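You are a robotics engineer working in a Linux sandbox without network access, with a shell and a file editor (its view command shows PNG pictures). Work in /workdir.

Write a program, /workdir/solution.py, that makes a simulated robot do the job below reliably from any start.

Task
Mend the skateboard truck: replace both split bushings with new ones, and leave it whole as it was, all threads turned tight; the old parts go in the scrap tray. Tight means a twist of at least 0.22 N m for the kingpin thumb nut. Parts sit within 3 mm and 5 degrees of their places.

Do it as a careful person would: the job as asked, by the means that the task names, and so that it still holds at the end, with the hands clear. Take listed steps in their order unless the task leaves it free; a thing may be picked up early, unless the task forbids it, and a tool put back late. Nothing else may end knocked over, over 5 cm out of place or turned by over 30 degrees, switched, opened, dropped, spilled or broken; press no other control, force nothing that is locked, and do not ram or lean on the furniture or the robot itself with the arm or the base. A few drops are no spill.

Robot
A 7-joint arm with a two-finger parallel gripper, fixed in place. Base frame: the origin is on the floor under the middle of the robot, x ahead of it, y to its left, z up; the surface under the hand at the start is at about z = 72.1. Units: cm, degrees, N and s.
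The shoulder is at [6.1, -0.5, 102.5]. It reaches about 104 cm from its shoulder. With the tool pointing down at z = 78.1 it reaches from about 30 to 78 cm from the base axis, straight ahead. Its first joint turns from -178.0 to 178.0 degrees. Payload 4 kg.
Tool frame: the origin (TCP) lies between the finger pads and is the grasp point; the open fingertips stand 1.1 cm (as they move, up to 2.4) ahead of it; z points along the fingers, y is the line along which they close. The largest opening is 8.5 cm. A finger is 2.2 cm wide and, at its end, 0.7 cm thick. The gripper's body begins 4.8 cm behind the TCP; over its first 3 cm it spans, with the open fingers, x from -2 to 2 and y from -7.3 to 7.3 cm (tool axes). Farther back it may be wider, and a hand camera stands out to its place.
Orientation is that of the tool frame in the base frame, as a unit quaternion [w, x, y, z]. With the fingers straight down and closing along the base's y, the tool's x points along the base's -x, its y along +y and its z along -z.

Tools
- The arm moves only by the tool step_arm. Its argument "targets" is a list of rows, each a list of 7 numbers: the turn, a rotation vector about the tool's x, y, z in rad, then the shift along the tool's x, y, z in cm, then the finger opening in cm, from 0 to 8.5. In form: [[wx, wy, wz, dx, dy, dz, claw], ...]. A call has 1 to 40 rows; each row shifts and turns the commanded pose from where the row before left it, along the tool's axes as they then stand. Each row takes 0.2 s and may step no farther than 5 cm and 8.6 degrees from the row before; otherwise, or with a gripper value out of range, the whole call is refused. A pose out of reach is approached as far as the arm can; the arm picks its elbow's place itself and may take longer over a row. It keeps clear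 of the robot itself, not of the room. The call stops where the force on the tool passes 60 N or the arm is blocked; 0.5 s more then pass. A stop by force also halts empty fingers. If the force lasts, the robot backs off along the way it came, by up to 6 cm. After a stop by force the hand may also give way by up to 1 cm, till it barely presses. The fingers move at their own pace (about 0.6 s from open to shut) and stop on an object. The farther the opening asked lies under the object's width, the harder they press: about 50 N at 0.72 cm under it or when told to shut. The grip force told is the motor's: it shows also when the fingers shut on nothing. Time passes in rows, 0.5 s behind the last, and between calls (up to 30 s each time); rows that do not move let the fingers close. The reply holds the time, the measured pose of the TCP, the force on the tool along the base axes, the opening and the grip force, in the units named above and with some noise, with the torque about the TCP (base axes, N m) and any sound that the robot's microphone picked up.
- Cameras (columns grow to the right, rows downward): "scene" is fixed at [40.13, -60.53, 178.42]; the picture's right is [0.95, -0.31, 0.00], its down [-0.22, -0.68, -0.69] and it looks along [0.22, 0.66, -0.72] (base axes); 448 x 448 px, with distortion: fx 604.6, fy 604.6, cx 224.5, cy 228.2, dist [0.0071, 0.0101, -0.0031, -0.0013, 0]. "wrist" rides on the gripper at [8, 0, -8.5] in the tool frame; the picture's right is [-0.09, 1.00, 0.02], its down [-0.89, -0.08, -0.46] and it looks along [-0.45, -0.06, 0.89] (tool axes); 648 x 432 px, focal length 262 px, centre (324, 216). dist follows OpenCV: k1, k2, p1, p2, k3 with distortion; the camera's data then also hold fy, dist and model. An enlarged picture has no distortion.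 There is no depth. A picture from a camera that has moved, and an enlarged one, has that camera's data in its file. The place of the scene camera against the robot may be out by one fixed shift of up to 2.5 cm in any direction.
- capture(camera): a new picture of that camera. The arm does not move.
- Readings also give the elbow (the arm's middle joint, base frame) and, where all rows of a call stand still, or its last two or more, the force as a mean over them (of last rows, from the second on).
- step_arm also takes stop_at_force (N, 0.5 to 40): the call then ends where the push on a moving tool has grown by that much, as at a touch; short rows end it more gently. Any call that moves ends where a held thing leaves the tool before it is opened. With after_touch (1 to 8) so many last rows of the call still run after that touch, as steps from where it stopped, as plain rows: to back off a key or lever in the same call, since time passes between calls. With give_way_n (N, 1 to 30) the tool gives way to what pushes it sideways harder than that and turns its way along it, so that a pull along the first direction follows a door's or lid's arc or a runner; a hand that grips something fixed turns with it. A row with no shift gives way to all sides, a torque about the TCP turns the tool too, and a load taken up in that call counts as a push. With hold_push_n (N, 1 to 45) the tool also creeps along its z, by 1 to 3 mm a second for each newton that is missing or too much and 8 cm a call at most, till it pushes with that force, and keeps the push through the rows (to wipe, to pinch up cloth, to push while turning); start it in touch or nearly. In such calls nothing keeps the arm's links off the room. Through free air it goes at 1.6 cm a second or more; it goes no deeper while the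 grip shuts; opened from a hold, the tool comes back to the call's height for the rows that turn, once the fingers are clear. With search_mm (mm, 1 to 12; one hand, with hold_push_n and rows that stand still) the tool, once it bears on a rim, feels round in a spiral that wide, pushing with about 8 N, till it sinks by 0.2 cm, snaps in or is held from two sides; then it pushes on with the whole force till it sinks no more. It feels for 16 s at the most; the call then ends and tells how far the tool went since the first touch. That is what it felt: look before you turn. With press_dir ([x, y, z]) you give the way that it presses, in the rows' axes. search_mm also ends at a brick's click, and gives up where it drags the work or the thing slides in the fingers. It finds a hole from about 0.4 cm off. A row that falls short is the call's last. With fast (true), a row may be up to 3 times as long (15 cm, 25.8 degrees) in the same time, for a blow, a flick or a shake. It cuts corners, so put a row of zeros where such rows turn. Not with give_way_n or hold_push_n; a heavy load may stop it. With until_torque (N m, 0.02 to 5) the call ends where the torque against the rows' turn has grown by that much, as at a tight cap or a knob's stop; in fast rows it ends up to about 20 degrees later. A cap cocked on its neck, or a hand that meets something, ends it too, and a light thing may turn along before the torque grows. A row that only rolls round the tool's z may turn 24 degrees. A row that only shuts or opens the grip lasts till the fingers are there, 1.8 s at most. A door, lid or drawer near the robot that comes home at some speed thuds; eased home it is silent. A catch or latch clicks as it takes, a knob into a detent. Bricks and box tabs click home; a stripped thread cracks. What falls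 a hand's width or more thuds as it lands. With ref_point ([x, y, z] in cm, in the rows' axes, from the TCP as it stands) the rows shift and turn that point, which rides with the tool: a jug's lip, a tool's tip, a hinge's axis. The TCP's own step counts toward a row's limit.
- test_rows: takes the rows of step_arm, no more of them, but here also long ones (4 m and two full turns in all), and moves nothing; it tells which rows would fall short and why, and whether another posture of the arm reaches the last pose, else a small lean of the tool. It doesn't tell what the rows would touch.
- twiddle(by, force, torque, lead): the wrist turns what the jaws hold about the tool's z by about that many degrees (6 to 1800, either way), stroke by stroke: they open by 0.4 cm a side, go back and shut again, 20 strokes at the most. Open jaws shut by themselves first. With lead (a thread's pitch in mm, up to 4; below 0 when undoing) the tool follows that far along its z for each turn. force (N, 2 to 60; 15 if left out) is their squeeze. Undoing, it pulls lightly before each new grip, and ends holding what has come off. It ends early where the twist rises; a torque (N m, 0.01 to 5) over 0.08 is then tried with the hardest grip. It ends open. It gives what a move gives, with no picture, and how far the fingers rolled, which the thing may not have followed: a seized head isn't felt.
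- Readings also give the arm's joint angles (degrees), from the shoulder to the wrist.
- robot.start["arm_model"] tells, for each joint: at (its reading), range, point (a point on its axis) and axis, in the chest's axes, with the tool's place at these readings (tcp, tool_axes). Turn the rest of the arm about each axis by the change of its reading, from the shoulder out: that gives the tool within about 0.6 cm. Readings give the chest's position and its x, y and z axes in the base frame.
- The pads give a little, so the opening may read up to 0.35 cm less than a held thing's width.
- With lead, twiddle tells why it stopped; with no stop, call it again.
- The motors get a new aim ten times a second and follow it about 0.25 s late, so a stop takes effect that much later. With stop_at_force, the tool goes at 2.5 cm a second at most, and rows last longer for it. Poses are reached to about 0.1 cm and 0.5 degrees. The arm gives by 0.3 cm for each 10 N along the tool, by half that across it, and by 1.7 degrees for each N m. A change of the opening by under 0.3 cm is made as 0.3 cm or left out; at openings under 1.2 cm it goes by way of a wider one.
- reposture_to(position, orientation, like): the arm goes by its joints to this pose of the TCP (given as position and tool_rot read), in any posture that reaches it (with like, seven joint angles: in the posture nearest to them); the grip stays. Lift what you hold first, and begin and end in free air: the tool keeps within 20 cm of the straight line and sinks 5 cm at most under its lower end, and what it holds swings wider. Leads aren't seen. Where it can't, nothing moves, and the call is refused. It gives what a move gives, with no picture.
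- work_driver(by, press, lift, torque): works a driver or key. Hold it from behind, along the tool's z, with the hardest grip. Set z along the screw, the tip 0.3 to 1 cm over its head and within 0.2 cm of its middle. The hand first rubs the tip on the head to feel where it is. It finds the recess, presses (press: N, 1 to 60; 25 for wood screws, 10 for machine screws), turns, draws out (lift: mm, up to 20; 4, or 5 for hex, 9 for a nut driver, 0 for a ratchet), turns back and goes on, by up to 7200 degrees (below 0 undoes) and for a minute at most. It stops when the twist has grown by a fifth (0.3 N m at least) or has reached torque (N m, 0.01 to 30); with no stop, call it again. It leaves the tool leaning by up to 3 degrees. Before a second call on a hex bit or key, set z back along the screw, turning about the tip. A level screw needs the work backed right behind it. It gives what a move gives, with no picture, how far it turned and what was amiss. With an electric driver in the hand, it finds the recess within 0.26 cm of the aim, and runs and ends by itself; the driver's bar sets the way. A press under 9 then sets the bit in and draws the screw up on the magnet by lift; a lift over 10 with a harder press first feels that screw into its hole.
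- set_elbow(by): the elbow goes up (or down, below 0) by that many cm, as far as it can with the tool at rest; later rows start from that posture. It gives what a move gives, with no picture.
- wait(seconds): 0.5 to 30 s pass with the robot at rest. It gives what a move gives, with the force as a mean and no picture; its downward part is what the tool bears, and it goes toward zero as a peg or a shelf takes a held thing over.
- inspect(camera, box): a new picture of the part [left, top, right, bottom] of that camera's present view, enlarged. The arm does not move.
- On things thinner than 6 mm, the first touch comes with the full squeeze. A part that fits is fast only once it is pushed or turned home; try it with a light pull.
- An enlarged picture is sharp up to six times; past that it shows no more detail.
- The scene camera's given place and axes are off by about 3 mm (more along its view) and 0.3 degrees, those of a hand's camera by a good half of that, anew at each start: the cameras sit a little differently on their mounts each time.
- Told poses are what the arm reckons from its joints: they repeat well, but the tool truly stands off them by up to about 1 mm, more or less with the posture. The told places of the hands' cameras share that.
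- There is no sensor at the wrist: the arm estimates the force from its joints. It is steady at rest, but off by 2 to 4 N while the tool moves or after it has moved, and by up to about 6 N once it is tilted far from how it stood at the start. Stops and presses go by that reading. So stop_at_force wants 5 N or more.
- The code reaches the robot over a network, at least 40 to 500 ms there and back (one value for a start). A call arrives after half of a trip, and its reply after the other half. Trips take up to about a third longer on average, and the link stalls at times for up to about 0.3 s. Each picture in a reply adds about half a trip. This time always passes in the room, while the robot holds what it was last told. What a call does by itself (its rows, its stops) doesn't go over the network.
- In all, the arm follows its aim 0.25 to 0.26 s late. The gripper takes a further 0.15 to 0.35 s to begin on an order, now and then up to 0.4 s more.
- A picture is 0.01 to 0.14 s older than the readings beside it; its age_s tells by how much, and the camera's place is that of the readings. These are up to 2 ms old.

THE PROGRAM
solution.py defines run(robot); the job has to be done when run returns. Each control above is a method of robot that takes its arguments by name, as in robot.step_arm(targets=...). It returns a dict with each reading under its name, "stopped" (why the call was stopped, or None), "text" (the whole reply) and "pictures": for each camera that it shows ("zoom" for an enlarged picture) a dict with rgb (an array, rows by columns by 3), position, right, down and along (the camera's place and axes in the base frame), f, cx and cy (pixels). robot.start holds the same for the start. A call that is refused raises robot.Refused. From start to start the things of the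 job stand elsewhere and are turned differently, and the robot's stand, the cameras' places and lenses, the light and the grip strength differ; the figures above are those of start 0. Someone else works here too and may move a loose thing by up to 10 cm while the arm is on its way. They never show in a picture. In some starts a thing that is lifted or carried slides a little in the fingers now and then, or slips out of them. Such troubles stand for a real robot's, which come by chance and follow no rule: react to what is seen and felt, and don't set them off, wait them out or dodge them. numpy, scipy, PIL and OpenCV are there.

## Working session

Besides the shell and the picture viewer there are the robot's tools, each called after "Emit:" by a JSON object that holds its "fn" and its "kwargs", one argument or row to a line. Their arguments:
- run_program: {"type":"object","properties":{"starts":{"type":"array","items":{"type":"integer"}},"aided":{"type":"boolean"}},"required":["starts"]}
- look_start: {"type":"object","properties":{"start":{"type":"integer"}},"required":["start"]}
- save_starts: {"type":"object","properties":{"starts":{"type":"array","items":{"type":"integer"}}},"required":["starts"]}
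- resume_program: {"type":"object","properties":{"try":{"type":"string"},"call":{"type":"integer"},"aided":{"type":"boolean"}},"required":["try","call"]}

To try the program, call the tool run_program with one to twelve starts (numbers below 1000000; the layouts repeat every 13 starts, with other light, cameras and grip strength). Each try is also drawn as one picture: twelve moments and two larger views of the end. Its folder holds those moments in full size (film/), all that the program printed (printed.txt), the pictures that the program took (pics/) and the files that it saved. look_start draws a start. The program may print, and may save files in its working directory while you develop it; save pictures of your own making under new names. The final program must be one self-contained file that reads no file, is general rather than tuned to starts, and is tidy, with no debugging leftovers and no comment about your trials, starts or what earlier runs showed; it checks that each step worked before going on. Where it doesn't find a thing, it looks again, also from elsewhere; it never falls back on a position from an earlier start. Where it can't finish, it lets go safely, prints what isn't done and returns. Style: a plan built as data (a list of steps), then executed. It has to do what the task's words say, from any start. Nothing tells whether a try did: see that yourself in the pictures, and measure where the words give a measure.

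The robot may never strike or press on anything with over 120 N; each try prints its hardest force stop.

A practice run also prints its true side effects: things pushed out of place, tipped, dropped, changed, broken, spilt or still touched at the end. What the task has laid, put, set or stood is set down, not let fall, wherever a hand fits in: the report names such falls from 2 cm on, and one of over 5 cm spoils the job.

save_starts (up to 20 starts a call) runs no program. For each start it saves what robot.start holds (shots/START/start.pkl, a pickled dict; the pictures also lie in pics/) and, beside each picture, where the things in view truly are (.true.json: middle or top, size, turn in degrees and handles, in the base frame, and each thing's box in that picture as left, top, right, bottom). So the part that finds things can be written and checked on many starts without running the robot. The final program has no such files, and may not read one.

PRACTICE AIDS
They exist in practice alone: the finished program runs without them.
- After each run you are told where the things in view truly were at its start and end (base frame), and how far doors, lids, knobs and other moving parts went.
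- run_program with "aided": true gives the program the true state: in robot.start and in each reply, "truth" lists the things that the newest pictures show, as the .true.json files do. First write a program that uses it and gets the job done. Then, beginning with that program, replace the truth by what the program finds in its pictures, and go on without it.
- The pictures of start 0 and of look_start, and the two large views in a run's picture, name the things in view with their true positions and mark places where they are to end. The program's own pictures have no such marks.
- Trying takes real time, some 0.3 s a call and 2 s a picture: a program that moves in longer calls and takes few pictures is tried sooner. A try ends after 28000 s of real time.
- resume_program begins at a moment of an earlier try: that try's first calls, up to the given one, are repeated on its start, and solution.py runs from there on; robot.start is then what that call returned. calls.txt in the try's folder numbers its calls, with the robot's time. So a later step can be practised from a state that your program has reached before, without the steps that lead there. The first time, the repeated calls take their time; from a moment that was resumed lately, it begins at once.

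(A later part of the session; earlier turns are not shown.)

```bash
cd /workdir && sed -n 1,520p solution.py
```

```text
"""Replace both split bushings of a skateboard truck.

The parts are found in the wrist camera's pictures by fitting their outlines, also while they are held.
Lengths are in cm, angles in degrees and forces in N; places are in the base frame unless said otherwise.
"""
import contextlib
import itertools

import cv2
import numpy as np
from numpy.lib.stride_tricks import sliding_window_view
from scipy.spatial import ConvexHull
from scipy.spatial.transform import Rotation

# ---------------------------------------------------------------- geometry

EX, EY, UP = np.eye(3)


def turn(axis, angle):
    return Rotation.from_rotvec(np.radians(angle) * np.asarray(axis, float)).as_matrix()


def rotvec(R):
    return Rotation.from_matrix(R).as_rotvec()


def unit(v):
    return v / np.maximum(np.linalg.norm(v, axis=-1, keepdims=True), 1e-9)


def level(v):
    return v * [1, 1, 0]


def way(heading):
    return turn(UP, heading)[:, 0]


def heading_of(v):
    return np.degrees(np.arctan2(v[1], v[0]))


def wrap(angle):
    return (angle + 180) % 360 - 180


def angle_between(a, b):
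    return np.degrees(np.arctan2(np.linalg.norm(np.cross(a, b)), a @ b))


def turn_between(a, b):
    """The angle by which two poses differ."""
    return np.degrees(np.linalg.norm(rotvec(a.R.T @ b.R)))


def swing(a, b):
    """The shortest turn from direction a to direction b."""
    return turn(unit(np.cross(a, b)), angle_between(a, b))


def pointing_down(heading, lean=0.0):
    """The tool downward, its camera looking toward the heading. A lean turns the camera's view steeper."""
    return turn(UP, heading) @ turn(EY, 180 + lean)


class Pose:
    """A place p and an orientation R."""

    def __init__(self, p=(0, 0, 0), R=np.eye(3)):
        self.p, self.R = np.array(p, float), np.array(R, float)

    def __matmul__(self, other):
        return Pose(self.at(other.p), self.R @ other.R)

    def __add__(self, shift):
        return Pose(self.p + shift, self.R)

    def at(self, local):
        return np.asarray(local, float) @ self.R.T + self.p

    def local(self, points):
        return (points - self.p) @ self.R

    def inverse(self):
        return Pose(-self.p @ self.R, self.R.T)

    def turned(self, R):
        return Pose(self.p, R @ self.R)

    @property
    def z(self):
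        return self.R[:, 2]


def corners(xs, ys, zs):
    return np.array(list(itertools.product(xs, ys, zs)), float)


# ---------------------------------------------------------------- shapes

AROUND = np.linspace(0, 2 * np.pi, 60, endpoint=False)


def ring(height, radius, lobes=0.0, depth=None, shift=(0, 0)):
    """A cross-section: a circle, a five-lobed curve or an ellipse."""
    wave = lobes * np.cos(5 * AROUND)
    return np.stack([shift[0] + (radius + wave) * np.cos(AROUND),
                     shift[1] + ((depth or radius) + wave) * np.sin(AROUND), np.full_like(AROUND, height)], -1)


def oblong(height, length, width, corner):
    """A cross-section: a rectangle with round corners."""
    half = np.array([length, width]) / 2
    square = np.c_[np.cos(AROUND), np.sin(AROUND)]
    outline = half * square / np.abs(square).max(1, keepdims=True)
    core = outline.clip(corner - half, half - corner)
    return np.c_[core + corner * unit(outline - core), np.full_like(AROUND, height)]


def hull_planes(points):
    return np.unique(ConvexHull(points).equations.round(4), axis=0)


def path_inside(planes, points, eye):
    """How far each line from a point to the eye runs inside a convex body."""
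    slope = unit(eye - points) @ planes[:, :3].T
    slope[np.abs(slope) < 1e-9] = 1e-9
    crossing = -(points @ planes[:, :3].T + planes[:, 3]) / slope
    return np.where(slope > 0, crossing, 1e9).min(1) - np.where(slope < 0, crossing, 0).max(1).clip(0)


class Solid:
    """A nearly convex body, spanned by rings. If it is sharp, each ring shows as an edge."""

    def __init__(self, rings, place=Pose(), sharp=True):
        self.rings, self.sharp = place.at(np.array(rings)), sharp
        self.axis = unit(self.rings[-1].mean(0) - self.rings[0].mean(0))
        self.points = self.rings[:, ::3].reshape(-1, 3)
        self.tangents = unit(np.roll(self.rings, -1, 1) - np.roll(self.rings, 1, 1))
        self.normals = unit(np.cross(self.tangents[1:] + self.tangents[:-1], np.diff(self.rings, axis=0)))
        self.planes = hull_planes(self.points)

    def edges(self, eye):
        """Points and directions of the rims and flanks that face the eye."""
        facing = np.sum(self.normals * (eye - self.rings[1:]), -1)
        front = np.vstack([(self.rings[0] - eye) @ self.axis, facing, (eye - self.rings[-1]) @ self.axis]) > 0
        rims = (front[1:] | front[:-1]) & self.sharp
        points, tangents = [self.rings[rims]], [self.tangents[rims]]
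        for i, j in np.argwhere(facing * np.roll(facing, 1, 1) < 0):
            share = facing[i, j] / (facing[i, j] - facing[i, j - 1])
            a, b = (1 - share) * self.rings[i:i + 2, j] + share * self.rings[i:i + 2, j - 1]
            count = int(np.linalg.norm(b - a) / 0.14)
            points.append(np.linspace(a, b, count + 2)[1:-1])
            tangents.append(np.tile(unit(b - a), (count, 1)))
        return np.vstack(points), np.vstack(tangents)


def fingertip(gap):
    """How far the fingertips stand ahead of the TCP."""
    return 2.4 - 5.7 + np.sqrt(5.7 ** 2 - (gap / 2 - 0.63) ** 2)


def finger_pieces(gap):
    """Corner points of the pads, their backs and their links, in the tool frame."""
    tip, inner = fingertip(gap), gap / 2
    pad = corners((-1.1, 1.1), (inner, inner + 0.7), (tip - 3.75, tip))
    back = corners((-0.8, 0.8), (inner + 0.7, inner + 1.4), (tip - 4.5, tip - 0.9))
    link = np.vstack([corners((-1.5, 1.5), (inner + 0.1, inner + 2.2), (tip - 3.9,)),
                      corners((-2, 2), (0.9, 5.0 + 0.27 * gap), (-7.8,)),
                      corners((-2, 2), (3.9 + 0.4 * gap,), (-4.8,))])
    return [piece * [1, side, 1] for side in (1, -1) for piece in (pad, back, link)]


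def hand_points(*gaps):
    """Points all over the wrist, its cameras and the fingers at these openings, in the tool frame."""
    pieces = [corners((-4, 4), (-4.5, 4.5), (-7, -31)), corners((4, 10.5), (-4.5, 4.5), (-7, -12)),
              corners((-7.5, 9.5), (-4.5, 4.5), (-10, -22))]
    pieces += [piece for gap in gaps for piece in finger_pieces(gap)]
    return np.unique(np.vstack([np.linspace(p[:, None], p[None], 7).reshape(-1, 3) for p in pieces]).round(2), axis=0)


# ---------------------------------------------------------------- what the things look like

PLAY = 1.2  # how much wider than a part the fingers open


class Kind:
    """A sort of thing, round its middle. Its first solid is the one that it is best told by.

    paint are points that show its colour (hue from, hue to, saturation from, saturation to); grain is the number
    of pixels to the cm that it is searched at; rests are the ways it can lie, each with the turns worth trying.
    """

    def __init__(self, solids, paint, colour, grain, rests):
        self.solids, self.paint, self.colour, self.grain, self.rests = solids, np.vstack(paint), colour, grain, rests
        self.points = np.vstack([solid.points for solid in solids])
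        self.radius = np.linalg.norm(self.points, axis=1).max()
        self.blocks = [solid.points for solid in solids]
        self.sure = 0.4 if len(solids) > 2 else 0.5  # the score from which a match is believed

    def bottom(self, pose):
        return pose.at(self.points)[:, 2].min()

    def turned(self, pose):
        return [pose.turned(turn(UP, yaw)) for yaw in self.rests[0][1]]

    def rolled(self, pose):
        """The poses that are easily taken for this one."""
        return [pose]

    def lying(self, spot):
        """All the poses in which it may lie on a spot."""
        poses = [Pose(R=turn(UP, yaw) @ rest) for rest, yaws in self.rests for yaw in yaws]
        return [pose + (spot - self.bottom(pose) * UP) for pose in poses]


class Tray(Kind):
    """An open tray. grips are the tool's poses for taking it by a wall."""

    def __init__(self, length, width, height, taper, colour):
        rings = [oblong(0, length - taper, width - taper, 1), oblong(height, length, width, 1.1),
                 oblong(height, length - 0.5, width - 0.5, 0.9)]
        super().__init__([Solid(rings)], [oblong(height, length - 2, width - 2, 1)], colour, 4,
                         [(UPRIGHT, range(0, 180, 6))])
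        wall = np.stack([rings[1], oblong(height, length - 1.2, width - 1.2, 1)], 1)
        self.blocks = [oblong(TRAY_FLOOR, length, width, 1), *np.concatenate([wall, np.roll(wall, 1, 0)], 1)]
        low = max(height - 1.2, TRAY_FLOOR + 0.25)
        self.grips = [Pose(R=turn(UP, side)) @ Pose((size / 2 - 0.2, along, low), pointing_down(heading, lean))
                      @ Pose(-fingertip(0) * UP)
                      for side, size in zip(range(0, 360, 90), (length, width) * 2)
                      for along, heading, lean in corners((0, -2.5, 2.5), (90, 270), range(-45, 46, 15))]


class Part(Kind):
    """A kind that goes on the kingpin.

    bore is the foot of its hole; twins are the turns that leave it alike; grip is the tool's pose for fitting it,
    and lean how far the tool may lean from that; ways are the turns of that grip in which it can be taken as well;
    widths are the fingers' gaps on it, across its hole and along it.
    """

    def __init__(self, *looks, bore, twins, grip, lean, ways, widths):
        super().__init__(*looks)
        self.bore, self.twins, self.grip, self.lean, self.widths = np.array(bore), np.array(twins), grip, lean, widths
        places = np.unique(grip.p * corners((1, -1), (1, -1), (1,)), axis=0)
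        self.grips = [Pose(R=R @ turn(EX, roll)) @ Pose(place, grip.R @ turn(UP, flip))
                      for R in ways for place in places for roll in range(0, 360, 15) for flip in (0, 180)]

    def rolled(self, pose):
        slopes = range(-40, 41, 20) if self is HANGER else (0,)
        return [pose.turned(turn(np.cross(UP, pose.R[:, 0]), slope)) @ Pose(R=turn(EX, roll) @ turn(UP, flip))
                for slope, roll, flip in corners(slopes, range(0, 360, 15), (0, 180))]

    @staticmethod
    def by_faces(grip):
        return bool(abs(grip.R[2, 1]) > 0.7)

    def width(self, grip=None):
        return self.widths[self.by_faces(grip or self.grip)]

    def opened(self, grip=None):
        return self.width(grip) + PLAY

    def regarded(self, grip):
        """The same grip on that twin of the part on which it is most like the grip for fitting."""
        return Pose(R=self.twins[np.einsum("nij,jk,ik->n", self.twins, grip.R, self.grip.R).argmax()]) @ grip

    def nearest_rest(self, pose):
        """The number of the rest that a pose is nearest to, and the angle by which it is off."""
        cosines = [(self.twins @ rest[2] @ pose.R[2]).max() for rest, _ in self.rests]
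        return np.argmax(cosines), np.degrees(np.arccos(min(max(cosines), 1)))

    def suits_fitting(self, grip):
        grip = self.regarded(grip)
        return angle_between(grip.z, self.grip.z) < self.lean and np.linalg.norm(grip.p - self.grip.p) < 2


def bushing(colour):
    half = [(0.6, 1.2), (0.7, 1.1), (0.7, 0.63), (0.6, 0.53)]
    profile = [(-height, radius) for height, radius in half[::-1]] + half
    return Part([Solid([ring(*corner) for corner in profile])], [ring(-0.7, 0.87), ring(0, 1.14), ring(0.7, 0.87)],
                colour, 16, [(UPRIGHT, [0]), (turn(EY, 90), range(0, 180, 15))],
                bore=(0, 0, -0.7), twins=SPINS + [turn(EX, 180) @ spin for spin in SPINS],
                grip=Pose((0, 0, 1.85), pointing_down(90)), lean=10, ways=ANY_WAY, widths=(2.35, 1.4))


def thumb_nut():
    washer = [(-0.965, 0.5), (-0.965, 1.29), (-0.76, 1.29), (-0.76, 0.87)]
    knob = [(-0.46, 0.87), (-0.46, 1.435, 0.064), (-0.32, 1.57, 0.07), (0.78, 1.57, 0.07),
            (0.935, 1.435, 0.064), (0.965, 0.846), (0.965, 0.593)]
    paint = [ring(-0.39, 1.45, 0.06), ring(0.25, 1.5)[::2], ring(0.85, 1.45, 0.06), ring(0.95, 1.15)[::3]]
    return Part([Solid([ring(*corner) for corner in profile]) for profile in (knob, washer)], paint, BLUE, 14,
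                [(UPRIGHT, range(0, 72, 18)), (turn(EY, -90), range(0, 360, 15)), (turn(EY, 180), range(0, 72, 18))],
                bore=(0, 0, -0.965), twins=SPINS,
                grip=Pose((0, 0, 1.55), pointing_down(90)), lean=10, ways=ANY_WAY, widths=(3.15, 1.9))


def hanger():
    axle = Pose(R=np.column_stack([EY, UP, EX]))
    eye = [(-0.6, 0.63), (-0.6, 1.67), (-0.54, 1.73), (-0.06, 1.73), (0, 1.67), (0, 0.63)]
    wheel = [(-1.815, 1.576), (-1.815, 2.5), (-1.415, 2.907), (1.415, 2.907), (1.815, 2.5), (1.815, 1.576)]
    half = [(7, 0.68, 0.68, (0, 0)), (4.2, 0.87, 0.86, (0, -0.09)), (1.5, 1.64, 1.21, (-0.09, -0.37))]
    sections = [(-x, *rest) for x, *rest in half] + [(0, 1.75, 1.25, (-0.11, -0.4))] + half[::-1]
    body = [ring(x, width, depth=height, shift=shift) for x, width, height, shift in sections]
    solids = [Solid([ring(*corner) for corner in eye], Pose((0, -3.205, -0.547))),
              Solid([ring(-3.3, 0.45), ring(-1.4, 0.55)], Pose((0, 1.2, 0)), sharp=False),
              *(Solid([ring(x + middle, r) for x, r in wheel], axle) for middle in (-8.625, 8.625)),
              *(Solid(piece, axle, sharp=False) for piece in (body[:2], body[1:-1], body[-2:]))]
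    return Part(solids, [axle.at(section) for section in body[1:-1]], METAL, 5,
                [(turn(EX, roll), range(0, 360, 6)) for roll in (17, -59, 145)],
                bore=(0, -3.205, -1.147), twins=[UPRIGHT],
                grip=Pose(R=turn(EX, -8)) @ Pose((-8.625, -2.25, 0.8), pointing_down(90)), lean=25,
                ways=[UPRIGHT], widths=(3.65, 3.65))


BLUE, GREEN, BROWN, RED = (172, 245, 0.35, 1), (75, 155, 0.2, 1), (-15, 55, 0.25, 1), (-25, 22, 0.45, 1)
WHITE, METAL = (0, 360, 0, 0.4), (0, 360, 0, 0.6)
UPRIGHT, SPINS, TRAY_FLOOR = np.eye(3), [turn(UP, yaw) for yaw in range(0, 360, 3)], 0.4
ANY_WAY = [turn(UP, yaw) for yaw in range(0, 180, 15)] + [turn(EY, 90)]
OLD_BUSHING, NEW_BUSHING, NUT, HANGER = bushing(BROWN), bushing(GREEN), thumb_nut(), hanger()
SCRAP_TRAY, SPARES_TRAY = Tray(14, 11, 2.95, 0.3, RED), Tray(15, 10, 1.2, 0.7, WHITE)

# The truck's frame: its origin is the foot of the kingpin, x runs along the axle, y from the kingpin to the axle.
TABLE, DECK, THREAD_START, PIN_TOP = -8.23, -2.5, 0.9, 4.8
LOWER_SEAT, HANGER_SEAT = Pose((0, 0, 0.7)), Pose((0, 3.205, 2.547))
UPPER_SEAT, NUT_SEAT = Pose((0, 0, 2.7)), Pose((0, 0, 4.365))
TRUCK = Kind([Solid(s.rings, seat, s.sharp) for kind, seat in ((NUT, NUT_SEAT), (HANGER, HANGER_SEAT))
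              for s in kind.solids], [NUT_SEAT.at(NUT.paint), ring(DECK, 3, shift=(3, -6))], BLUE, 5,
             [(UPRIGHT, range(0, 360, 5))])
BOARD = np.vstack([ring(DECK, 9.6, depth=12, shift=(0, y)) for y in (3.3, -38.3)])
PIN_AND_BOARD = [Solid([ring(0, 0.48), ring(PIN_TOP, 0.48)]), Solid([BOARD - 1.5 * UP, BOARD - 1.1 * UP])]
FIXTURES = {
    "deck": BOARD[BOARD[:, 1] < 12.5],
    "nose": BOARD - 0.7 * UP,
    "strap": corners((-10.6, 10.6), (-22.2, -19), (DECK + 0.4,)),
    "feet of the strap": corners((-13.5, 13.5), (-22.2, -19), (TABLE + 0.8,)),
    "baseplate": corners((-2.9, 2.9), (-2.3, 6.3), (-1.2,)),
    "pivot cup": ring(0, 1.2, shift=(0, 4.4)),
    "kingpin": ring(PIN_TOP, 1.1),
    "other truck": corners((-10.6, 10.6), (-37, -28), (5.5,)),
}
OFF_THE_TABLE = corners((-70, -36.5), (-70, 70), (TABLE + 3,))
LEAFLET_FOOT, ROOM_UNDER_BOARD = 13, 3.4


def leaflet(bays):
    """Blocks for the room that the leaflet may take up, sloping back from behind the board and from these bays."""
    for y in range(-30, 36, 2):
        foot = max([LEAFLET_FOOT] + [x for x, start, end in bays if start <= y <= end - 2])
        yield from (corners((foot + 0.36 * z, 45), (y, y + 2), (TABLE + z + 2,)) for z in range(4, 27, 2))


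# ---------------------------------------------------------------- pictures

# How far a guess may be out: three shifts and three turns, in the base axes.
FREE, NEAR, FLAT = (1, 1, 1, 20, 20, 20), (1, 1, 0.15, 6, 6, 20), (1, 1, 0.02, 0.1, 0.1, 20)
LEVEL, ON_PIN, SLIGHT = (1, 1, 1, 0.05, 0.05, 20), (0.03, 0.03, 0.5, 0.3, 0.3, 20), (0.05, 0.05, 0.05, 1, 1, 1)
BORDER = 80  # pixels round the maps, for sliding over their rim


class Picture:
    """A picture with its camera, and the hand as it stood. The camera's place is corrected by shift."""

    def __init__(self, data, tool, gap, shift=(0, 0, 0)):
        self.rgb = cv2.GaussianBlur(np.asarray(data["rgb"], np.float32), (0, 0), 0.7)
        self.hsv = cv2.cvtColor(self.rgb / 255, cv2.COLOR_RGB2HSV)
        self.camera = Pose(data["position"], np.column_stack([data[k] for k in ("right", "down", "along")]))
        self.camera += tool.R @ shift
        self.eye, self.f, self.centre = self.camera.p, data["f"], np.array([data["cx"], data["cy"]]) - 0.5
        self.size = np.array(self.rgb.shape[1::-1])
        self.tool, self.cover = tool, [(hull_planes(piece), tool) for piece in finger_pieces(gap)]
        self.known_maps = {}

    def behind(self, solids, pose):
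        """Note that these solids hide what lies behind them."""
        self.cover += [(solid.planes, pose) for solid in solids]
        return self

    def pixels(self, points):
        q = self.camera.local(points)
        return self.centre + self.f * q[..., :2] / np.maximum(q[..., 2:], 0.1)

    def scale(self, point):
        """Pixels to the cm at that point."""
        return self.f / max(self.camera.local(point)[2], 1.0)

    def on_level(self, uv, z):
        """Where the pixels' rays meet the height z."""
        xy = (np.asarray(uv, float) - self.centre) / self.f
        rays = np.concatenate([xy, np.ones_like(xy[..., :1])], -1) @ self.camera.R.T
        return self.eye + rays * (z - self.eye[2]) / np.minimum(rays[..., 2:], -0.01)

    def shows(self, points, cover=()):
        uv = self.pixels(points)
        seen = np.all((uv > 3) & (uv < self.size - 4), -1)
        for planes, pose in [*cover, *self.cover]:
            seen[seen] = path_inside(planes, pose.local(points[seen]), pose.local(self.eye)) < 0.2
        return seen

    def edges(self, kind, pose):
        """Points and directions of the edges that a thing would show; None if too little of it is in view.

        With them come weights that pick out its first solid, or low ones for all edges if that solid is hidden.
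        """
        edges = [solid.edges(pose.local(self.eye)) for solid in kind.solids]
        points, tangents = map(np.vstack, zip(*edges))
        first = np.arange(len(points)) < len(edges[0][0])
        seen = self.shows(pose.at(points), [(solid.planes, pose) for solid in kind.solids])
        if seen.mean() < 0.15:
            return None
        telling = first[seen] / first[seen].mean() if seen[first].mean() > 0.15 else np.full(seen.sum(), 0.6)
        return pose.at(points[seen]), tangents[seen] @ pose.R.T, telling

    def mask(self, colour):
        hue, saturation = self.hsv[..., 0], self.hsv[..., 1]
        return ((hue - colour[0]) % 360 <= colour[1] - colour[0]) & (saturation == saturation.clip(*colour[2:]))

    def bleach(self, points):
        """Take the colour out of the patch that these points span."""
        cv2.fillConvexPoly(self.hsv, cv2.convexHull(np.rint(self.pixels(points)).astype(np.int32)), (0, 0, 0))

    def paint_pixels(self, kind, pose):
        points = pose.at(kind.paint)
        return self.pixels(points[self.shows(points, [(solid.planes, pose) for solid in kind.solids])])

    def painted(self, kind, pose):
        """The share of a thing's surface that has its colour."""
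        u, v = np.rint(self.paint_pixels(kind, pose)).astype(int).T
        return self.mask(kind.colour)[v, u].sum() / max(len(u), 5)

    def sample(self, uv):
        uv = uv.astype(np.float32)
        return cv2.remap(self.rgb, uv[..., 0], uv[..., 1], cv2.INTER_LINEAR, borderMode=cv2.BORDER_REPLICATE)

    def nearest_edges(self, points, tangents, spread):
        """Look across each model edge for a picture edge about spread cm away at most.

        Gives the directions looked in, the distances in pixels and how clear the edges are (0 to 1).
        """
        uv = self.pixels(points)
        along = unit(self.pixels(points + 0.01 * tangents) - uv)
        across = along[:, ::-1] * [1, -1]
        sigma = max(spread * self.scale(points.mean(0)), 0.8)
        steps = np.arange(-int(2.5 * sigma) - 3, int(2.5 * sigma) + 4)
        line = uv[:, None] + steps[:, None] * across[:, None]
        colour = sum(self.sample(line + k * along[:, None]) for k in (-3, -1.5, 0, 1.5, 3)) / 5
        slope = np.linalg.norm(colour[:, 2:] - colour[:, :-2], axis=-1) / (colour[:, 1:-1].mean(-1) + 40)
        before, here, after = slope[:, :-2], slope[:, 1:-1], slope[:, 2:]
        clear = (here >= before) * (here > after) * here ** 2 / (here ** 2 + 0.07 ** 2)
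        offset = steps[2:-2] + (0.5 * (after - before) / np.maximum(2 * here - before - after, 1e-6)).clip(-1, 1)
        clear *= np.exp(-0.5 * (offset / sigma) ** 2)
        best = np.arange(len(uv)), clear.argmax(1)
        return across, offset[best], clear[best]

    def maps(self, zoom, colour):
        """Of the shrunken picture: how clearly an edge runs in each of eight directions, and where the colour is."""
        if (zoom, colour) not in self.known_maps:
            small, mask = (cv2.resize(np.float32(image), None, fx=zoom, fy=zoom, interpolation=cv2.INTER_AREA)
                           for image in (self.rgb, self.mask(colour)))
            light = 4 * (small.mean(-1, keepdims=True) + 40)
            du, dv = cv2.Sobel(small, -1, 1, 0) / light, cv2.Sobel(small, -1, 0, 1) / light
            energy = np.array([np.sum((dv * np.cos(a) - du * np.sin(a)) ** 2, -1) for a in np.arange(8) * np.pi / 8])
            edges = energy / (energy + 0.12 ** 2) * (energy / (energy + np.roll(energy, 4, 0) + 1e-9)) ** 4
            edges = [cv2.GaussianBlur(cv2.dilate(edge, None), (0, 0), 1) for edge in edges]
            self.known_maps[zoom, colour] = np.pad(np.float32([*edges, mask]), [(0, 0), (BORDER,) * 2, (BORDER,) * 2])
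        return self.known_maps[zoom, colour]


def score_of(all_edges, first_edges, paint):
    """The score of a match (0 to 1), from how well all edges, those of the first solid and the colour agree."""
    return np.sqrt(all_edges * first_edges) * np.minimum(1.5 * paint, 1)


def slide(kind, pose, picture, radius):
    """Slide a thing level, by up to radius, to where it matches the picture best. Gives the score and the pose."""
    edges = picture.edges(kind, pose)
    if not edges:
        return 0.0, pose
    zoom = min(2 ** (round(2 * np.log2(kind.grain / picture.scale(pose.p))) / 2), 1)
    reach = min(int(radius * zoom * picture.scale(pose.p)), BORDER - 1)
    windows = sliding_window_view(picture.maps(zoom, kind.colour), (2 * reach + 1,) * 2, (1, 2))

    def round_about(layers, pixels):
        u, v = ((pixels + 0.5) * zoom).astype(int).T + BORDER - reach
        return windows[layers, v, u] / max(len(u), 5)

    points, tangents, telling = (part[::len(part) // 200 + 1] for part in edges)
    uv = picture.pixels(points)
    directions = np.rint(heading_of((picture.pixels(points + 0.01 * tangents) - uv).T) / 22.5).astype(int) % 8
    agreement, paint = round_about(directions, uv), round_about(8, picture.paint_pixels(kind, pose))
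    scores = score_of(agreement.sum(0), np.tensordot(np.float32(telling), agreement, 1), paint.sum(0))
    shift = (np.array(np.unravel_index(scores.argmax(), scores.shape)[::-1]) - reach) / zoom
    middle = points.mean(0)
    if angle_between(middle - picture.eye, -UP) > 72:  # seen so flatly, it can only be slid across the view
        return scores.max(), pose + picture.camera.R[:, :2] @ shift / picture.scale(middle)
    return scores.max(), pose + (picture.on_level(picture.pixels(middle) + shift, middle[2]) - middle)


def refine(kind, pose, pictures, slack):
    """Draw a thing's edges onto the pictures' edges. Gives the score and the pose."""
    prior = 1 / np.r_[slack[:3], np.radians(slack[3:])] ** 2
    start = pose
    for width in np.r_[np.geomspace(2 / kind.grain, 0.025, 9), 0.025, 0.025]:
        normal = np.diag(prior)
        pull = prior * np.r_[start.p - pose.p, rotvec(start.R @ pose.R.T)]
        agreement = dict.fromkeys(pictures, (0, 0))
        for picture in pictures:
            edges = picture.edges(kind, pose)
            if not edges:
                continue
            points, tangents, telling = edges
            across, offset, weight = picture.nearest_edges(points, tangents, width)
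            q = picture.camera.local(points)
            slope = np.c_[across, -np.sum(across * q[:, :2], 1) / q[:, 2]] * (picture.f / q[:, 2:])
            slope = slope @ picture.camera.R.T
            J = np.c_[slope, np.cross(points - pose.p, slope)]
            W = weight / (2 + 6 * width * picture.scale(pose.p)) ** 2
            normal += J.T @ (W[:, None] * J)
            pull += J.T @ (W * offset)
```

```bash
cd /workdir && sed -n 520,980p solution.py
```

```text
            pull += J.T @ (W * offset)
            agreement[picture] = weight.mean(), np.mean(telling * weight)
        step = np.linalg.solve(normal, pull)
        pose = Pose(pose.p + step[:3], Rotation.from_rotvec(step[3:]).as_matrix() @ pose.R)
    return np.mean([score_of(*agreement[picture], picture.painted(kind, pose)) for picture in pictures]), pose


def slack_of(kind):
    return FLAT if isinstance(kind, Tray) else FREE


def best_first(hits):
    return sorted(hits, key=lambda hit: -hit[0])


def triangulate(kind, pose, pictures, reach):
    """Move a pose along its ray in the first picture, by up to reach, to where it matches the others best."""
    poses = [pose + depth * unit(pose.p - pictures[0].eye) for depth in np.linspace(-reach, reach, 13)]
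    return max(poses, key=lambda pose: sum(slide(kind, pose, picture, reach / 10)[0] for picture in pictures[1:]))


def match(kind, guesses, pictures, radius, slack, tries=8):
    """The score and pose of the best fit near any of the guesses."""
    poses = [pose for _, pose in best_first(slide(kind, guess, pictures[0], radius) for guess in guesses)[:tries]]
    if len(pictures) > 1 and slack is FREE:
        poses = [triangulate(kind, pose, pictures, 1.5) for pose in poses]
    return best_first(refine(kind, pose, pictures, slack) for pose in poses)[0]


# ---------------------------------------------------------------- the arm

UPPER_ARM, FOREARM, HAND = 42.1, 31.4, 31.0


class Setback(Exception):
    """Something did not go as planned."""


class Lost(Setback):
    """A thing was not found, though it was looked for everywhere."""


def ensure(condition, trouble):
    if not condition:
        raise Setback(trouble)


class Arm:
    """The robot's arm, hand and wrist camera."""

    def __init__(self, robot):
        self.robot, self.troubles = robot, (Setback, robot.Refused)
        self.read(robot.start)
        self.opening = min(self.gap, 8.5)
        self.shoulder = np.add(robot.start["chest position"], robot.start["arm_model"]["point"][1])
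        self.first_view = Picture(robot.start["pictures"]["wrist"], self.tool, self.gap)
        self.mount = self.tool.inverse() @ self.first_view.camera
        self.camera_shift = np.zeros(3)

    def read(self, reply):
        w, x, y, z = reply["tool_rot"]
        self.tool = Pose(reply["position"], Rotation.from_quat([x, y, z, w]).as_matrix())
        self.gap, self.squeeze, self.roll = reply["finger_gap"], reply["finger_force"], reply["joint angles"][6]
        return reply

    def call(self, name, **arguments):
        return self.read(getattr(self.robot, name)(**arguments))

    def look(self, point=None, radius=None):
        """A picture of the wrist camera: whole, or enlarged round a point."""
        if point is None:
            data = self.robot.capture(camera="wrist")["pictures"]["wrist"]
        else:
            view = self.first_view
            point = view.tool.at(self.tool.local(point))
            half = view.size * np.clip(radius * view.scale(point) / view.size[1], 1 / 12, 1 / 2)
            middle = np.clip(view.pixels(point), half, view.size - half)
            box = [int(round(edge)) for edge in np.r_[middle - half, middle + half]]
            data = self.robot.inspect(camera="wrist", box=box)["pictures"]["zoom"]
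        return Picture(data, self.tool, self.gap, self.camera_shift)

    def inward(self, point):
        """The heading from a point back to the robot, at which the wrist is in the middle of its range."""
        return heading_of(self.shoulder - point)

    def strain(self, pose):
        """How awkward a pose is with the elbow up, from 0 on; infinite if it is out of reach."""
        reach = pose.p - HAND * pose.z - self.shoulder
        length, side = np.linalg.norm(reach), unit(np.cross(UP, reach))
        if not 30 < length < 72.3:
            return np.inf
        droop = np.degrees(np.arccos((length ** 2 + FOREARM ** 2 - UPPER_ARM ** 2) / (2 * length * FOREARM)))
        forearm = turn(side, droop) @ reach
        hinge = np.cross(forearm, pose.z)
        twist, bend = angle_between(hinge, side), angle_between(forearm, pose.z)
        roll = angle_between(hinge, -pose.R[:, 1])
        return (twist / 90) ** 2 + (roll / 150) ** 2 if twist < 85 and 15 < bend < 110 and roll < 150 else np.inf

    def vantage(self, point, distance, aside=0.0):
        """A pose in reach from which the camera looks down on a point, or on a place aside from it."""
        heading = self.inward(point)
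        for lean in (25, 15, 35, 5, 45, -5, -15):
            R = pointing_down(heading, lean)
            pose = Pose(point + aside * way(heading + 90) - R @ self.mount.at((0, 0, distance)), R)
            if self.strain(pose) < np.inf:
                return pose
        return None

    def raise_elbow(self, point):
        """Go to a point in free air, into the posture with the elbow up and the wrist untwisted."""
        x, y, z, w = Rotation.from_matrix(pointing_down(self.inward(point))).as_quat().tolist()
        self.call("reposture_to", position=point.tolist(), orientation=[w, x, y, z],
                  like=[float(heading_of(point)), 20, 0, 75, 0, 85, 0])

    def line(self, start, end, stride):
        """Evenly spaced poses from start to end, the wrist turning the way that keeps it off its stop."""
        states = []
        for pose in (start, end):
            lean = swing(-UP, pose.z)
            roll = wrap(heading_of(-lean.T @ pose.R[:, 0]) - self.inward(pose.p))
            if abs(roll) > 150 and abs(self.roll) > 100:
                roll = self.roll + wrap(roll - self.roll)
            states.append(np.r_[pose.p, np.degrees(rotvec(lean)), roll])
        change = states[1] - states[0]
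        angle = np.linalg.norm(change[3:6]) + abs(change[6]) + abs(wrap(self.inward(end.p) - self.inward(start.p)))
        count = int(max(np.linalg.norm(change[:3]) / stride, angle / 7.5)) + 1
        return [Pose(s[:3], turn(s[3:6], 1) @ pointing_down(s[6] + self.inward(s[:3])))
                for s in np.linspace(*states, count + 1)[1:]]

    def step(self, rows, **options):
        """Run rows of a turn and a shift. Tells whether they ended at a touch that was asked for."""
        for first in range(0, len(rows), 40):
            targets = [[*map(float, row), float(self.opening)] for row in rows[first:first + 40]]
            reply = self.call("step_arm", targets=targets, **options)
            if "asked" in (reply["stopped"] or ""):
                return True
            ensure(not reply["stopped"] or "search_mm" in options, reply["stopped"])
        return False

    def move(self, *waypoints, stride=1.5, **options):
        poses = [self.tool]
        for waypoint in waypoints:
            poses += self.line(poses[-1], waypoint, stride)
        steps = [a.inverse() @ b for a, b in zip(poses, poses[1:])]
        return self.step([np.r_[rotvec(s.R), s.p] for s in steps] + [np.zeros(6)], **options)

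    def feel(self, target, force=8, stride=0.2):
        """Move slowly till the hand meets something. Tells whether it did."""
        return self.move(target, stride=stride, stop_at_force=force)

    def set_opening(self, opening):
        self.opening = opening
        self.step(np.zeros((2, 6)))


# ---------------------------------------------------------------- the bench, and finding things on it

ROUGH_TABLE_HEIGHT = 72.0


class Relief:
    """The heights of the bench on a grid in the truck's frame, each block widened by a margin."""

    CELL, COUNT = 0.2, 700

    def __init__(self, truck, blocks, margin):
        self.truck = truck
        grid = np.full((self.COUNT, self.COUNT), truck.p[2] + TABLE, np.float32)
        for block in sorted(blocks, key=lambda block: block[:, 2].max()):
            cv2.fillConvexPoly(grid, cv2.convexHull(self.cells(block)), float(block[:, 2].max()))
        size = 2 * round(margin / self.CELL) + 1
        self.grid = cv2.dilate(grid, cv2.getStructuringElement(cv2.MORPH_ELLIPSE, (size, size)))

    def cells(self, points):
        cells = np.rint(self.truck.local(points)[..., :2] / self.CELL + self.COUNT / 2)
        return cells.clip(0, self.COUNT - 1).astype(np.int32)

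    def height(self, points):
        x, y = self.cells(points).T
        return self.grid[y, x]

    def clearance(self, points):
        return np.min(points[:, 2] - self.height(points))


class Thing:
    """One thing of a kind. pose is where it was last seen; seat is its place on the truck, if it has one."""

    def __init__(self, kind, seat=None):
        self.kind, self.seat, self.pose = kind, seat, None
        self.regrips, self.tight = 0, False
        self.home = None  # where a tray stood before it was slid aside, or the hanger fell and may have struck it

    def covers(self, points):
        """Which of these points are inside this tray."""
        return np.all(np.abs(self.pose.local(points)) < self.kind.points.max(0) + (-0.6, -0.6, 0.9), -1)

    def holds(self, other):
        return bool(other.kind is not HANGER and self.covers(other.pose.p))


class Bench:
    """Where the things are, how they are found, and how the hand gets about among them."""

    def __init__(self, robot):
        self.arm = Arm(robot)
        self.things = {
            "nut": Thing(NUT, NUT_SEAT), "hanger": Thing(HANGER, HANGER_SEAT),
            "old upper": Thing(OLD_BUSHING, UPPER_SEAT), "old lower": Thing(OLD_BUSHING, LOWER_SEAT),
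            "new upper": Thing(NEW_BUSHING, UPPER_SEAT), "new lower": Thing(NEW_BUSHING, LOWER_SEAT),
            "scrap tray": Thing(SCRAP_TRAY), "spares tray": Thing(SPARES_TRAY),
        }
        self.trays = [thing for thing in self.things.values() if not thing.seat]
        self.truck, self.table = None, ROUGH_TABLE_HEIGHT
        self.held, self.grip = None, None
        self.sag = 0.0  # how much lower than thought the held part may hang

    def others(self, thing):
        return [other for other in self.things.values() if other.pose and other not in (thing, self.held)]

    def held_pose(self):
        return self.arm.tool @ self.grip.inverse()

    def bore(self, thing):
        """The foot of a part's hole, in the truck's frame."""
        return self.truck.local(thing.pose.at(thing.kind.bore))

    def rise(self, thing):
        """How far a part stands above its seat."""
        return self.bore(thing)[2] - thing.seat.at(thing.kind.bore)[2]

    def on_pin(self, thing):
        return bool(thing.seat) and np.hypot(*self.bore(thing)[:2]) < 0.5 and self.bore(thing)[2] < PIN_TOP + 0.2

    def relief(self, margin, without=None, fixtures=FIXTURES.values()):
        bays, tray = [], self.things["scrap tray"]
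        if tray.pose:
            x, y, _ = self.truck.local(tray.pose.at(SCRAP_TRAY.points)).T
            bays.append((x.max(), y.min() - 1, np.inf))
        if without:
            x, y, _ = self.truck.local(without.pose.p)
            bays.append((x + 1, y - 8, y + 8))
        blocks = [self.truck.at(block) for block in (*fixtures, *leaflet(bays))]
        blocks += [other.pose.at(block) for other in self.others(without) for block in other.kind.blocks]
        return Relief(self.truck, blocks, margin)

    def pass_over(self, target, opening=8.5):
        """Go to a pose, or as close above it as is safe: high with an empty hand, low and slowly with a part."""
        arm = self.arm
        if self.held:
            points = np.vstack([hand_points(arm.gap), self.grip.local(self.held.kind.points)])
            stride, height = 1.5, 1.6 + 0.05 * self.held.kind.radius + self.sag
        else:
            arm.opening = opening
            points, stride, height = hand_points(arm.gap, opening), 3, 2
        path = [arm.tool] + arm.line(arm.tool, target, 0.7 * stride)
        if self.truck:
            relief = self.relief(stride)
            heights = np.array([pose.p[2] for pose in path])
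            lowest = heights + height - [relief.clearance(pose.at(points)) for pose in path]
            if self.held:
                heights[1:-1] = self.table
            lowest = np.maximum(lowest, heights if self.held else heights.clip(self.table + 10))
            index = np.arange(len(path))
            heights = np.max(lowest - 0.7 * stride * np.abs(index[:, None] - index), 1)
            path = [Pose((*pose.p[:2], z), pose.R) for pose, z in zip(path, heights)]
        arm.move(*path, stride=stride)

    def travel(self, target, opening=8.5):
        self.pass_over(target, opening)
        if self.arm.tool.p[2] > target.p[2] + 0.15:
            ensure(not self.arm.feel(target, 12, stride=0.5), "something was in the hand's way")
        ensure(np.linalg.norm(self.arm.tool.p - target.p) < 0.7, "the arm fell short")

    def look(self, thing, point, radius):
        """A picture in which to look for a thing, with what is known to hide it."""
        picture = self.arm.look(point, radius)
        if self.truck:
            picture.behind(PIN_AND_BOARD, self.truck)
        if self.held not in (None, thing):
            picture.behind(self.held.kind.solids, self.held_pose())
        return picture

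    def glimpse(self, thing, guesses=None):
        """Look for a thing close to where it is thought to be. Tells whether it is there."""
        kind, radius, slack = thing.kind, 1.5, NEAR if thing.seat else FLAT
        picture = self.look(thing, thing.pose.p, kind.radius + 1.5)
        if not guesses and kind is not HANGER and self.on_pin(thing):
            rises = np.arange(0, PIN_TOP + 0.1 - thing.seat.at(kind.bore)[2], 0.15)
            guesses = [guess + rise * UP for guess in kind.turned(self.truck @ thing.seat) for rise in rises]
            radius, slack = 0.14, ON_PIN
        score, pose = match(kind, guesses or kind.turned(thing.pose), [picture], radius, slack)
        if score > kind.sure:
            thing.pose = pose
        return score > kind.sure

    def sightings(self, thing, point):
        """Look down round a point, patch by patch. Yields the poses in which closer views show the thing."""
        kind, arm = thing.kind, self.arm
        vantage, cell = arm.vantage(point, 28 + kind.radius), 10 if kind.radius > 5 else 5
        nine = cell * corners((0, -1, 1), (0, -1, 1), (0,)) @ turn(UP, arm.inward(point)).T
        if not vantage:
            return
        for patch in point + 3 * nine[:1 if kind.radius > 5 else 9]:
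            if np.linalg.norm(arm.tool.p - vantage.p) > 1 or turn_between(arm.tool, vantage) > 3:
                self.pass_over(vantage)
            picture = self.look(thing, patch, 1.7 * (cell + kind.radius))
            for guess in self.likely_places(thing, picture, patch + nine, 0.6 * cell):
                score, pose = self.look_closer(thing, guess, picture)
                if score > max(kind.sure, 0.45) and self.may_lie(thing, pose):
                    yield pose

    def likely_places(self, thing, picture, spots, radius):
        """The few poses that look most like the thing: round spots of the table, or on the board in front of them."""
        kind = thing.kind
        for other in self.others(thing):
            if other.kind is kind:
                picture.bleach(other.pose.at(kind.points))
        if kind is TRUCK:
            spots = spots + (kind.bottom(Pose()) - TABLE) * UP
        elif isinstance(kind, Part):
            pixels = picture.pixels(spots)
            for height, middle, half in ((DECK, (0, -5), (10, 22)), (2.5, (0, 3), (9, 2))):
                above = picture.on_level(pixels, self.truck.p[2] + height)
                inside = np.abs(self.truck.local(above)[:, :2] - middle) < np.add(half, radius)
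                spots = np.vstack([spots, above[inside.all(1)]])
        hits = best_first(slide(kind, guess, picture, radius) for spot in spots for guess in kind.lying(spot))
        hits = [hit for hit in hits if hit[0] > 0.3 and picture.shows(hit[1].at(kind.points)).mean() > 0.5]
        places = []
        while hits and len(places) < 4:
            ray = hits[0][1].p - picture.eye
            alike = [hit for hit in hits if angle_between(hit[1].p - picture.eye, ray) < 4]
            hits = [hit for hit in hits if hit not in alike]
            guesses = kind.rolled(alike[0][1]) + [pose for _, pose in alike[1:4]]
            places.append(match(kind, guesses, [picture], 0.25 * kind.radius, slack_of(kind), tries=4))
        return [pose for score, pose in best_first(places) if score > kind.sure - 0.12 and self.may_lie(thing, pose)]

    def look_closer(self, thing, guess, first):
        """See a guess from a first picture from two more sides. Gives the two best views' score, and the pose."""
        kind, point, pictures = thing.kind, guess.p, []
        if kind.radius < 5 and self.under_board(point, 3):
            point = point + 0.7 * level(first.eye - point)
        views = [self.arm.vantage(point, 20 + kind.radius, aside) for aside in (-6, 6)]
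        if not all(views):
            return 0.0, guess
        for view in sorted(views, key=lambda view: np.linalg.norm(view.p - first.tool.p)):
            self.pass_over(view)
            pictures.append(self.look(thing, guess.p, kind.radius + 2.5))
        if isinstance(kind, Tray):
            _, pose = match(kind, kind.turned(guess), pictures, 1.5, FLAT)
        else:
            guess = triangulate(kind, guess, [first, *pictures], 3)
            pictures.sort(key=lambda picture: -slide(kind, guess, picture, 0.3)[0])
            guesses = kind.rolled(guess) + [Pose(guess.p, pose.R) for pose in kind.lying(guess.p)]
            _, pose = match(kind, guesses, [*pictures, first], 0.5 + 0.2 * kind.radius, FREE)
        return np.mean(sorted(refine(kind, pose, [picture], SLIGHT)[0] for picture in (*pictures, first))[1:]), pose

    def under_board(self, points, margin=0.0):
        """Which of these points have the board above them, or within a margin of that."""
        top = Relief(self.truck, [self.truck.at(BOARD)], margin).height(points)
        return np.maximum(points[..., 2], self.table) < top - 1

    def may_lie(self, thing, pose):
        """Whether a thing can be there: not in the board, the other truck or the leaflet, nor where its twin is."""
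        if not self.truck:
            return True
        if thing.kind is HANGER and self.under_board(pose.at(HANGER.points)).mean() > 0.3:
            return False
        x, y, z = self.truck.local(pose.p)
        twins = [other.pose for other in self.others(thing) if other.kind is thing.kind]
        return (TABLE - 2 < z < (DECK if x > 16 else DECK + 2 if y < -25 else 10)
                and all(np.linalg.norm(twin.p - pose.p) > 1.2 for twin in twins))

    def search(self, thing, views=None):
        """Look for a thing where it was last, then from place after place round there. Tells whether it was seen."""
        beyond_the_nose = self.truck @ Pose((8 if thing.kind is SCRAP_TRAY else -9, 24, 0))
        last = (thing.pose or self.things["spares tray"].pose or beyond_the_nose).p
        if thing.pose and thing.seat and np.hypot(*self.bore(thing)[:2]) < 3:
            thing.pose = self.truck @ thing.seat
            self.travel(self.hover(thing, thing.pose @ thing.kind.grip), thing.kind.opened())
            if self.glimpse(thing):
                return True
        points = [level(last) + self.table * UP, *self.truck.at(corners((-26, -8, 10), range(-44, 57, 20), (TABLE,)))]
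        for point in sorted(points, key=lambda point: np.linalg.norm(point - last))[:views]:
            for pose in self.sightings(thing, point):
                thing.pose = pose
                return True
        return False

    def find(self, thing):
        if not self.search(thing):
            raise Lost("it is nowhere to be seen")

    def still_there(self, thing):
        self.pass_over(self.arm.vantage(thing.pose.p, 24) or self.arm.tool)
        return self.glimpse(thing)

    def check_on(self, thing):
        if not self.still_there(thing):
            self.find(thing)

    def hover(self, thing, grasp):
        """The pose from which the open fingers go straight down to a grasp."""
        top = self.truck.p[2] + PIN_TOP if self.on_pin(thing) else -np.inf
        top = max(top, thing.pose.p[2] + 1.2)
        return grasp + (top + 3.2 - grasp.p[2]) * grasp.z / grasp.z[2]

    def find_truck(self, _):
        """Find the truck whose bushings are brown. The scene camera tells roughly where the board ends."""
        arm = self.arm
        scene = Picture(arm.robot.capture(camera="scene")["pictures"]["scene"], arm.tool, arm.gap)
        blue = cv2.erode(np.uint8(scene.mask(BLUE)), None)
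        deck = scene.on_level(np.argwhere(blue)[:, ::-1], self.table + DECK - TABLE)
        deck = deck[np.abs(np.hypot(deck[:, 0], deck[:, 1]) - 68) < 27]
        bearing = np.percentile(heading_of(deck.T), 98) - 9 if len(deck) > 100 else 0.0
        arm.raise_elbow(48 * way(bearing) + (self.table + 38) * UP)
        for offset in (0, -20, 20, -40, 40, 10, -10):
            for pose in self.sightings(Thing(TRUCK), 68 * way(bearing + offset) + self.table * UP):
                truck = Pose(pose.p, turn(UP, heading_of(pose.R[:, 0])))
                point = truck.at(UPPER_SEAT.p)
                side = np.sign(way(arm.inward(point) - 90) @ truck.R[:, 1])
                self.pass_over(arm.vantage(point, 24, 12 * side) or arm.tool)
                picture = arm.look(point, 4).behind(TRUCK.solids, truck)
                if picture.painted(OLD_BUSHING, truck @ UPPER_SEAT) > picture.painted(NEW_BUSHING, truck @ UPPER_SEAT):
                    self.place_truck(truck)
                    return
        raise Setback("no truck with split bushings is to be seen")

    def place_truck(self, truck):
        self.truck, self.table = truck, truck.p[2] + TABLE
        for thing in self.things.values():
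            if thing.seat and thing.kind is not NEW_BUSHING:
                thing.pose = truck @ thing.seat

    def measure_truck(self, nut):
        """See the nut from three sides and touch its top. That tells where it is and how far the camera is out."""
        arm, yaw = self.arm, heading_of(self.truck.R[:, 0])
        axes, places = [], []
        for heading in (yaw + 270, yaw + 180, yaw + 90):
            self.travel(Pose(nut.pose.p + 5.7 * UP, pointing_down(heading)), NUT.opened())
            score, pose = match(NUT, NUT.turned(nut.pose), [self.look(nut, nut.pose.p, 3)], 1, LEVEL)
            ensure(score > NUT.sure, "the nut is not where the truck seemed to be")
            axes.append(np.c_[-arm.tool.R, EX, EY])
            places.append(pose.p)
        arm.set_opening(0.5)
        ensure(arm.feel(Pose(places[-1] + 2.3 * UP, arm.tool.R), 7), "the nut's top was not felt")
        height = arm.tool.p[2] - fingertip(arm.gap) - NUT.points[:, 2].max()
        *shift, x, y = np.linalg.lstsq(np.vstack(axes), np.hstack(places - height * UP), rcond=None)[0]
        ensure(np.linalg.norm(arm.camera_shift + shift) < 1, "sight and touch of the nut disagree")
        arm.camera_shift += shift
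        self.travel(Pose((x, y, height + 6.5), pointing_down(yaw + 90)), NUT.opened())
        picture = arm.look().behind(NUT.solids, Pose((x, y, height)))
        score, pose = match(HANGER, [self.truck @ HANGER_SEAT], [picture], 1, LEVEL)
        truck = pose @ HANGER_SEAT.inverse()
        ensure(score > HANGER.sure and np.hypot(*(truck.p[:2] - (x, y))) < 0.3, "the hanger does not match the nut")
        top = min(truck.p[2], height - NUT_SEAT.p[2])
        self.place_truck(Pose((x, y, top), turn(UP, heading_of(truck.R[:, 0]))))


# ---------------------------------------------------------------- handling the parts
```

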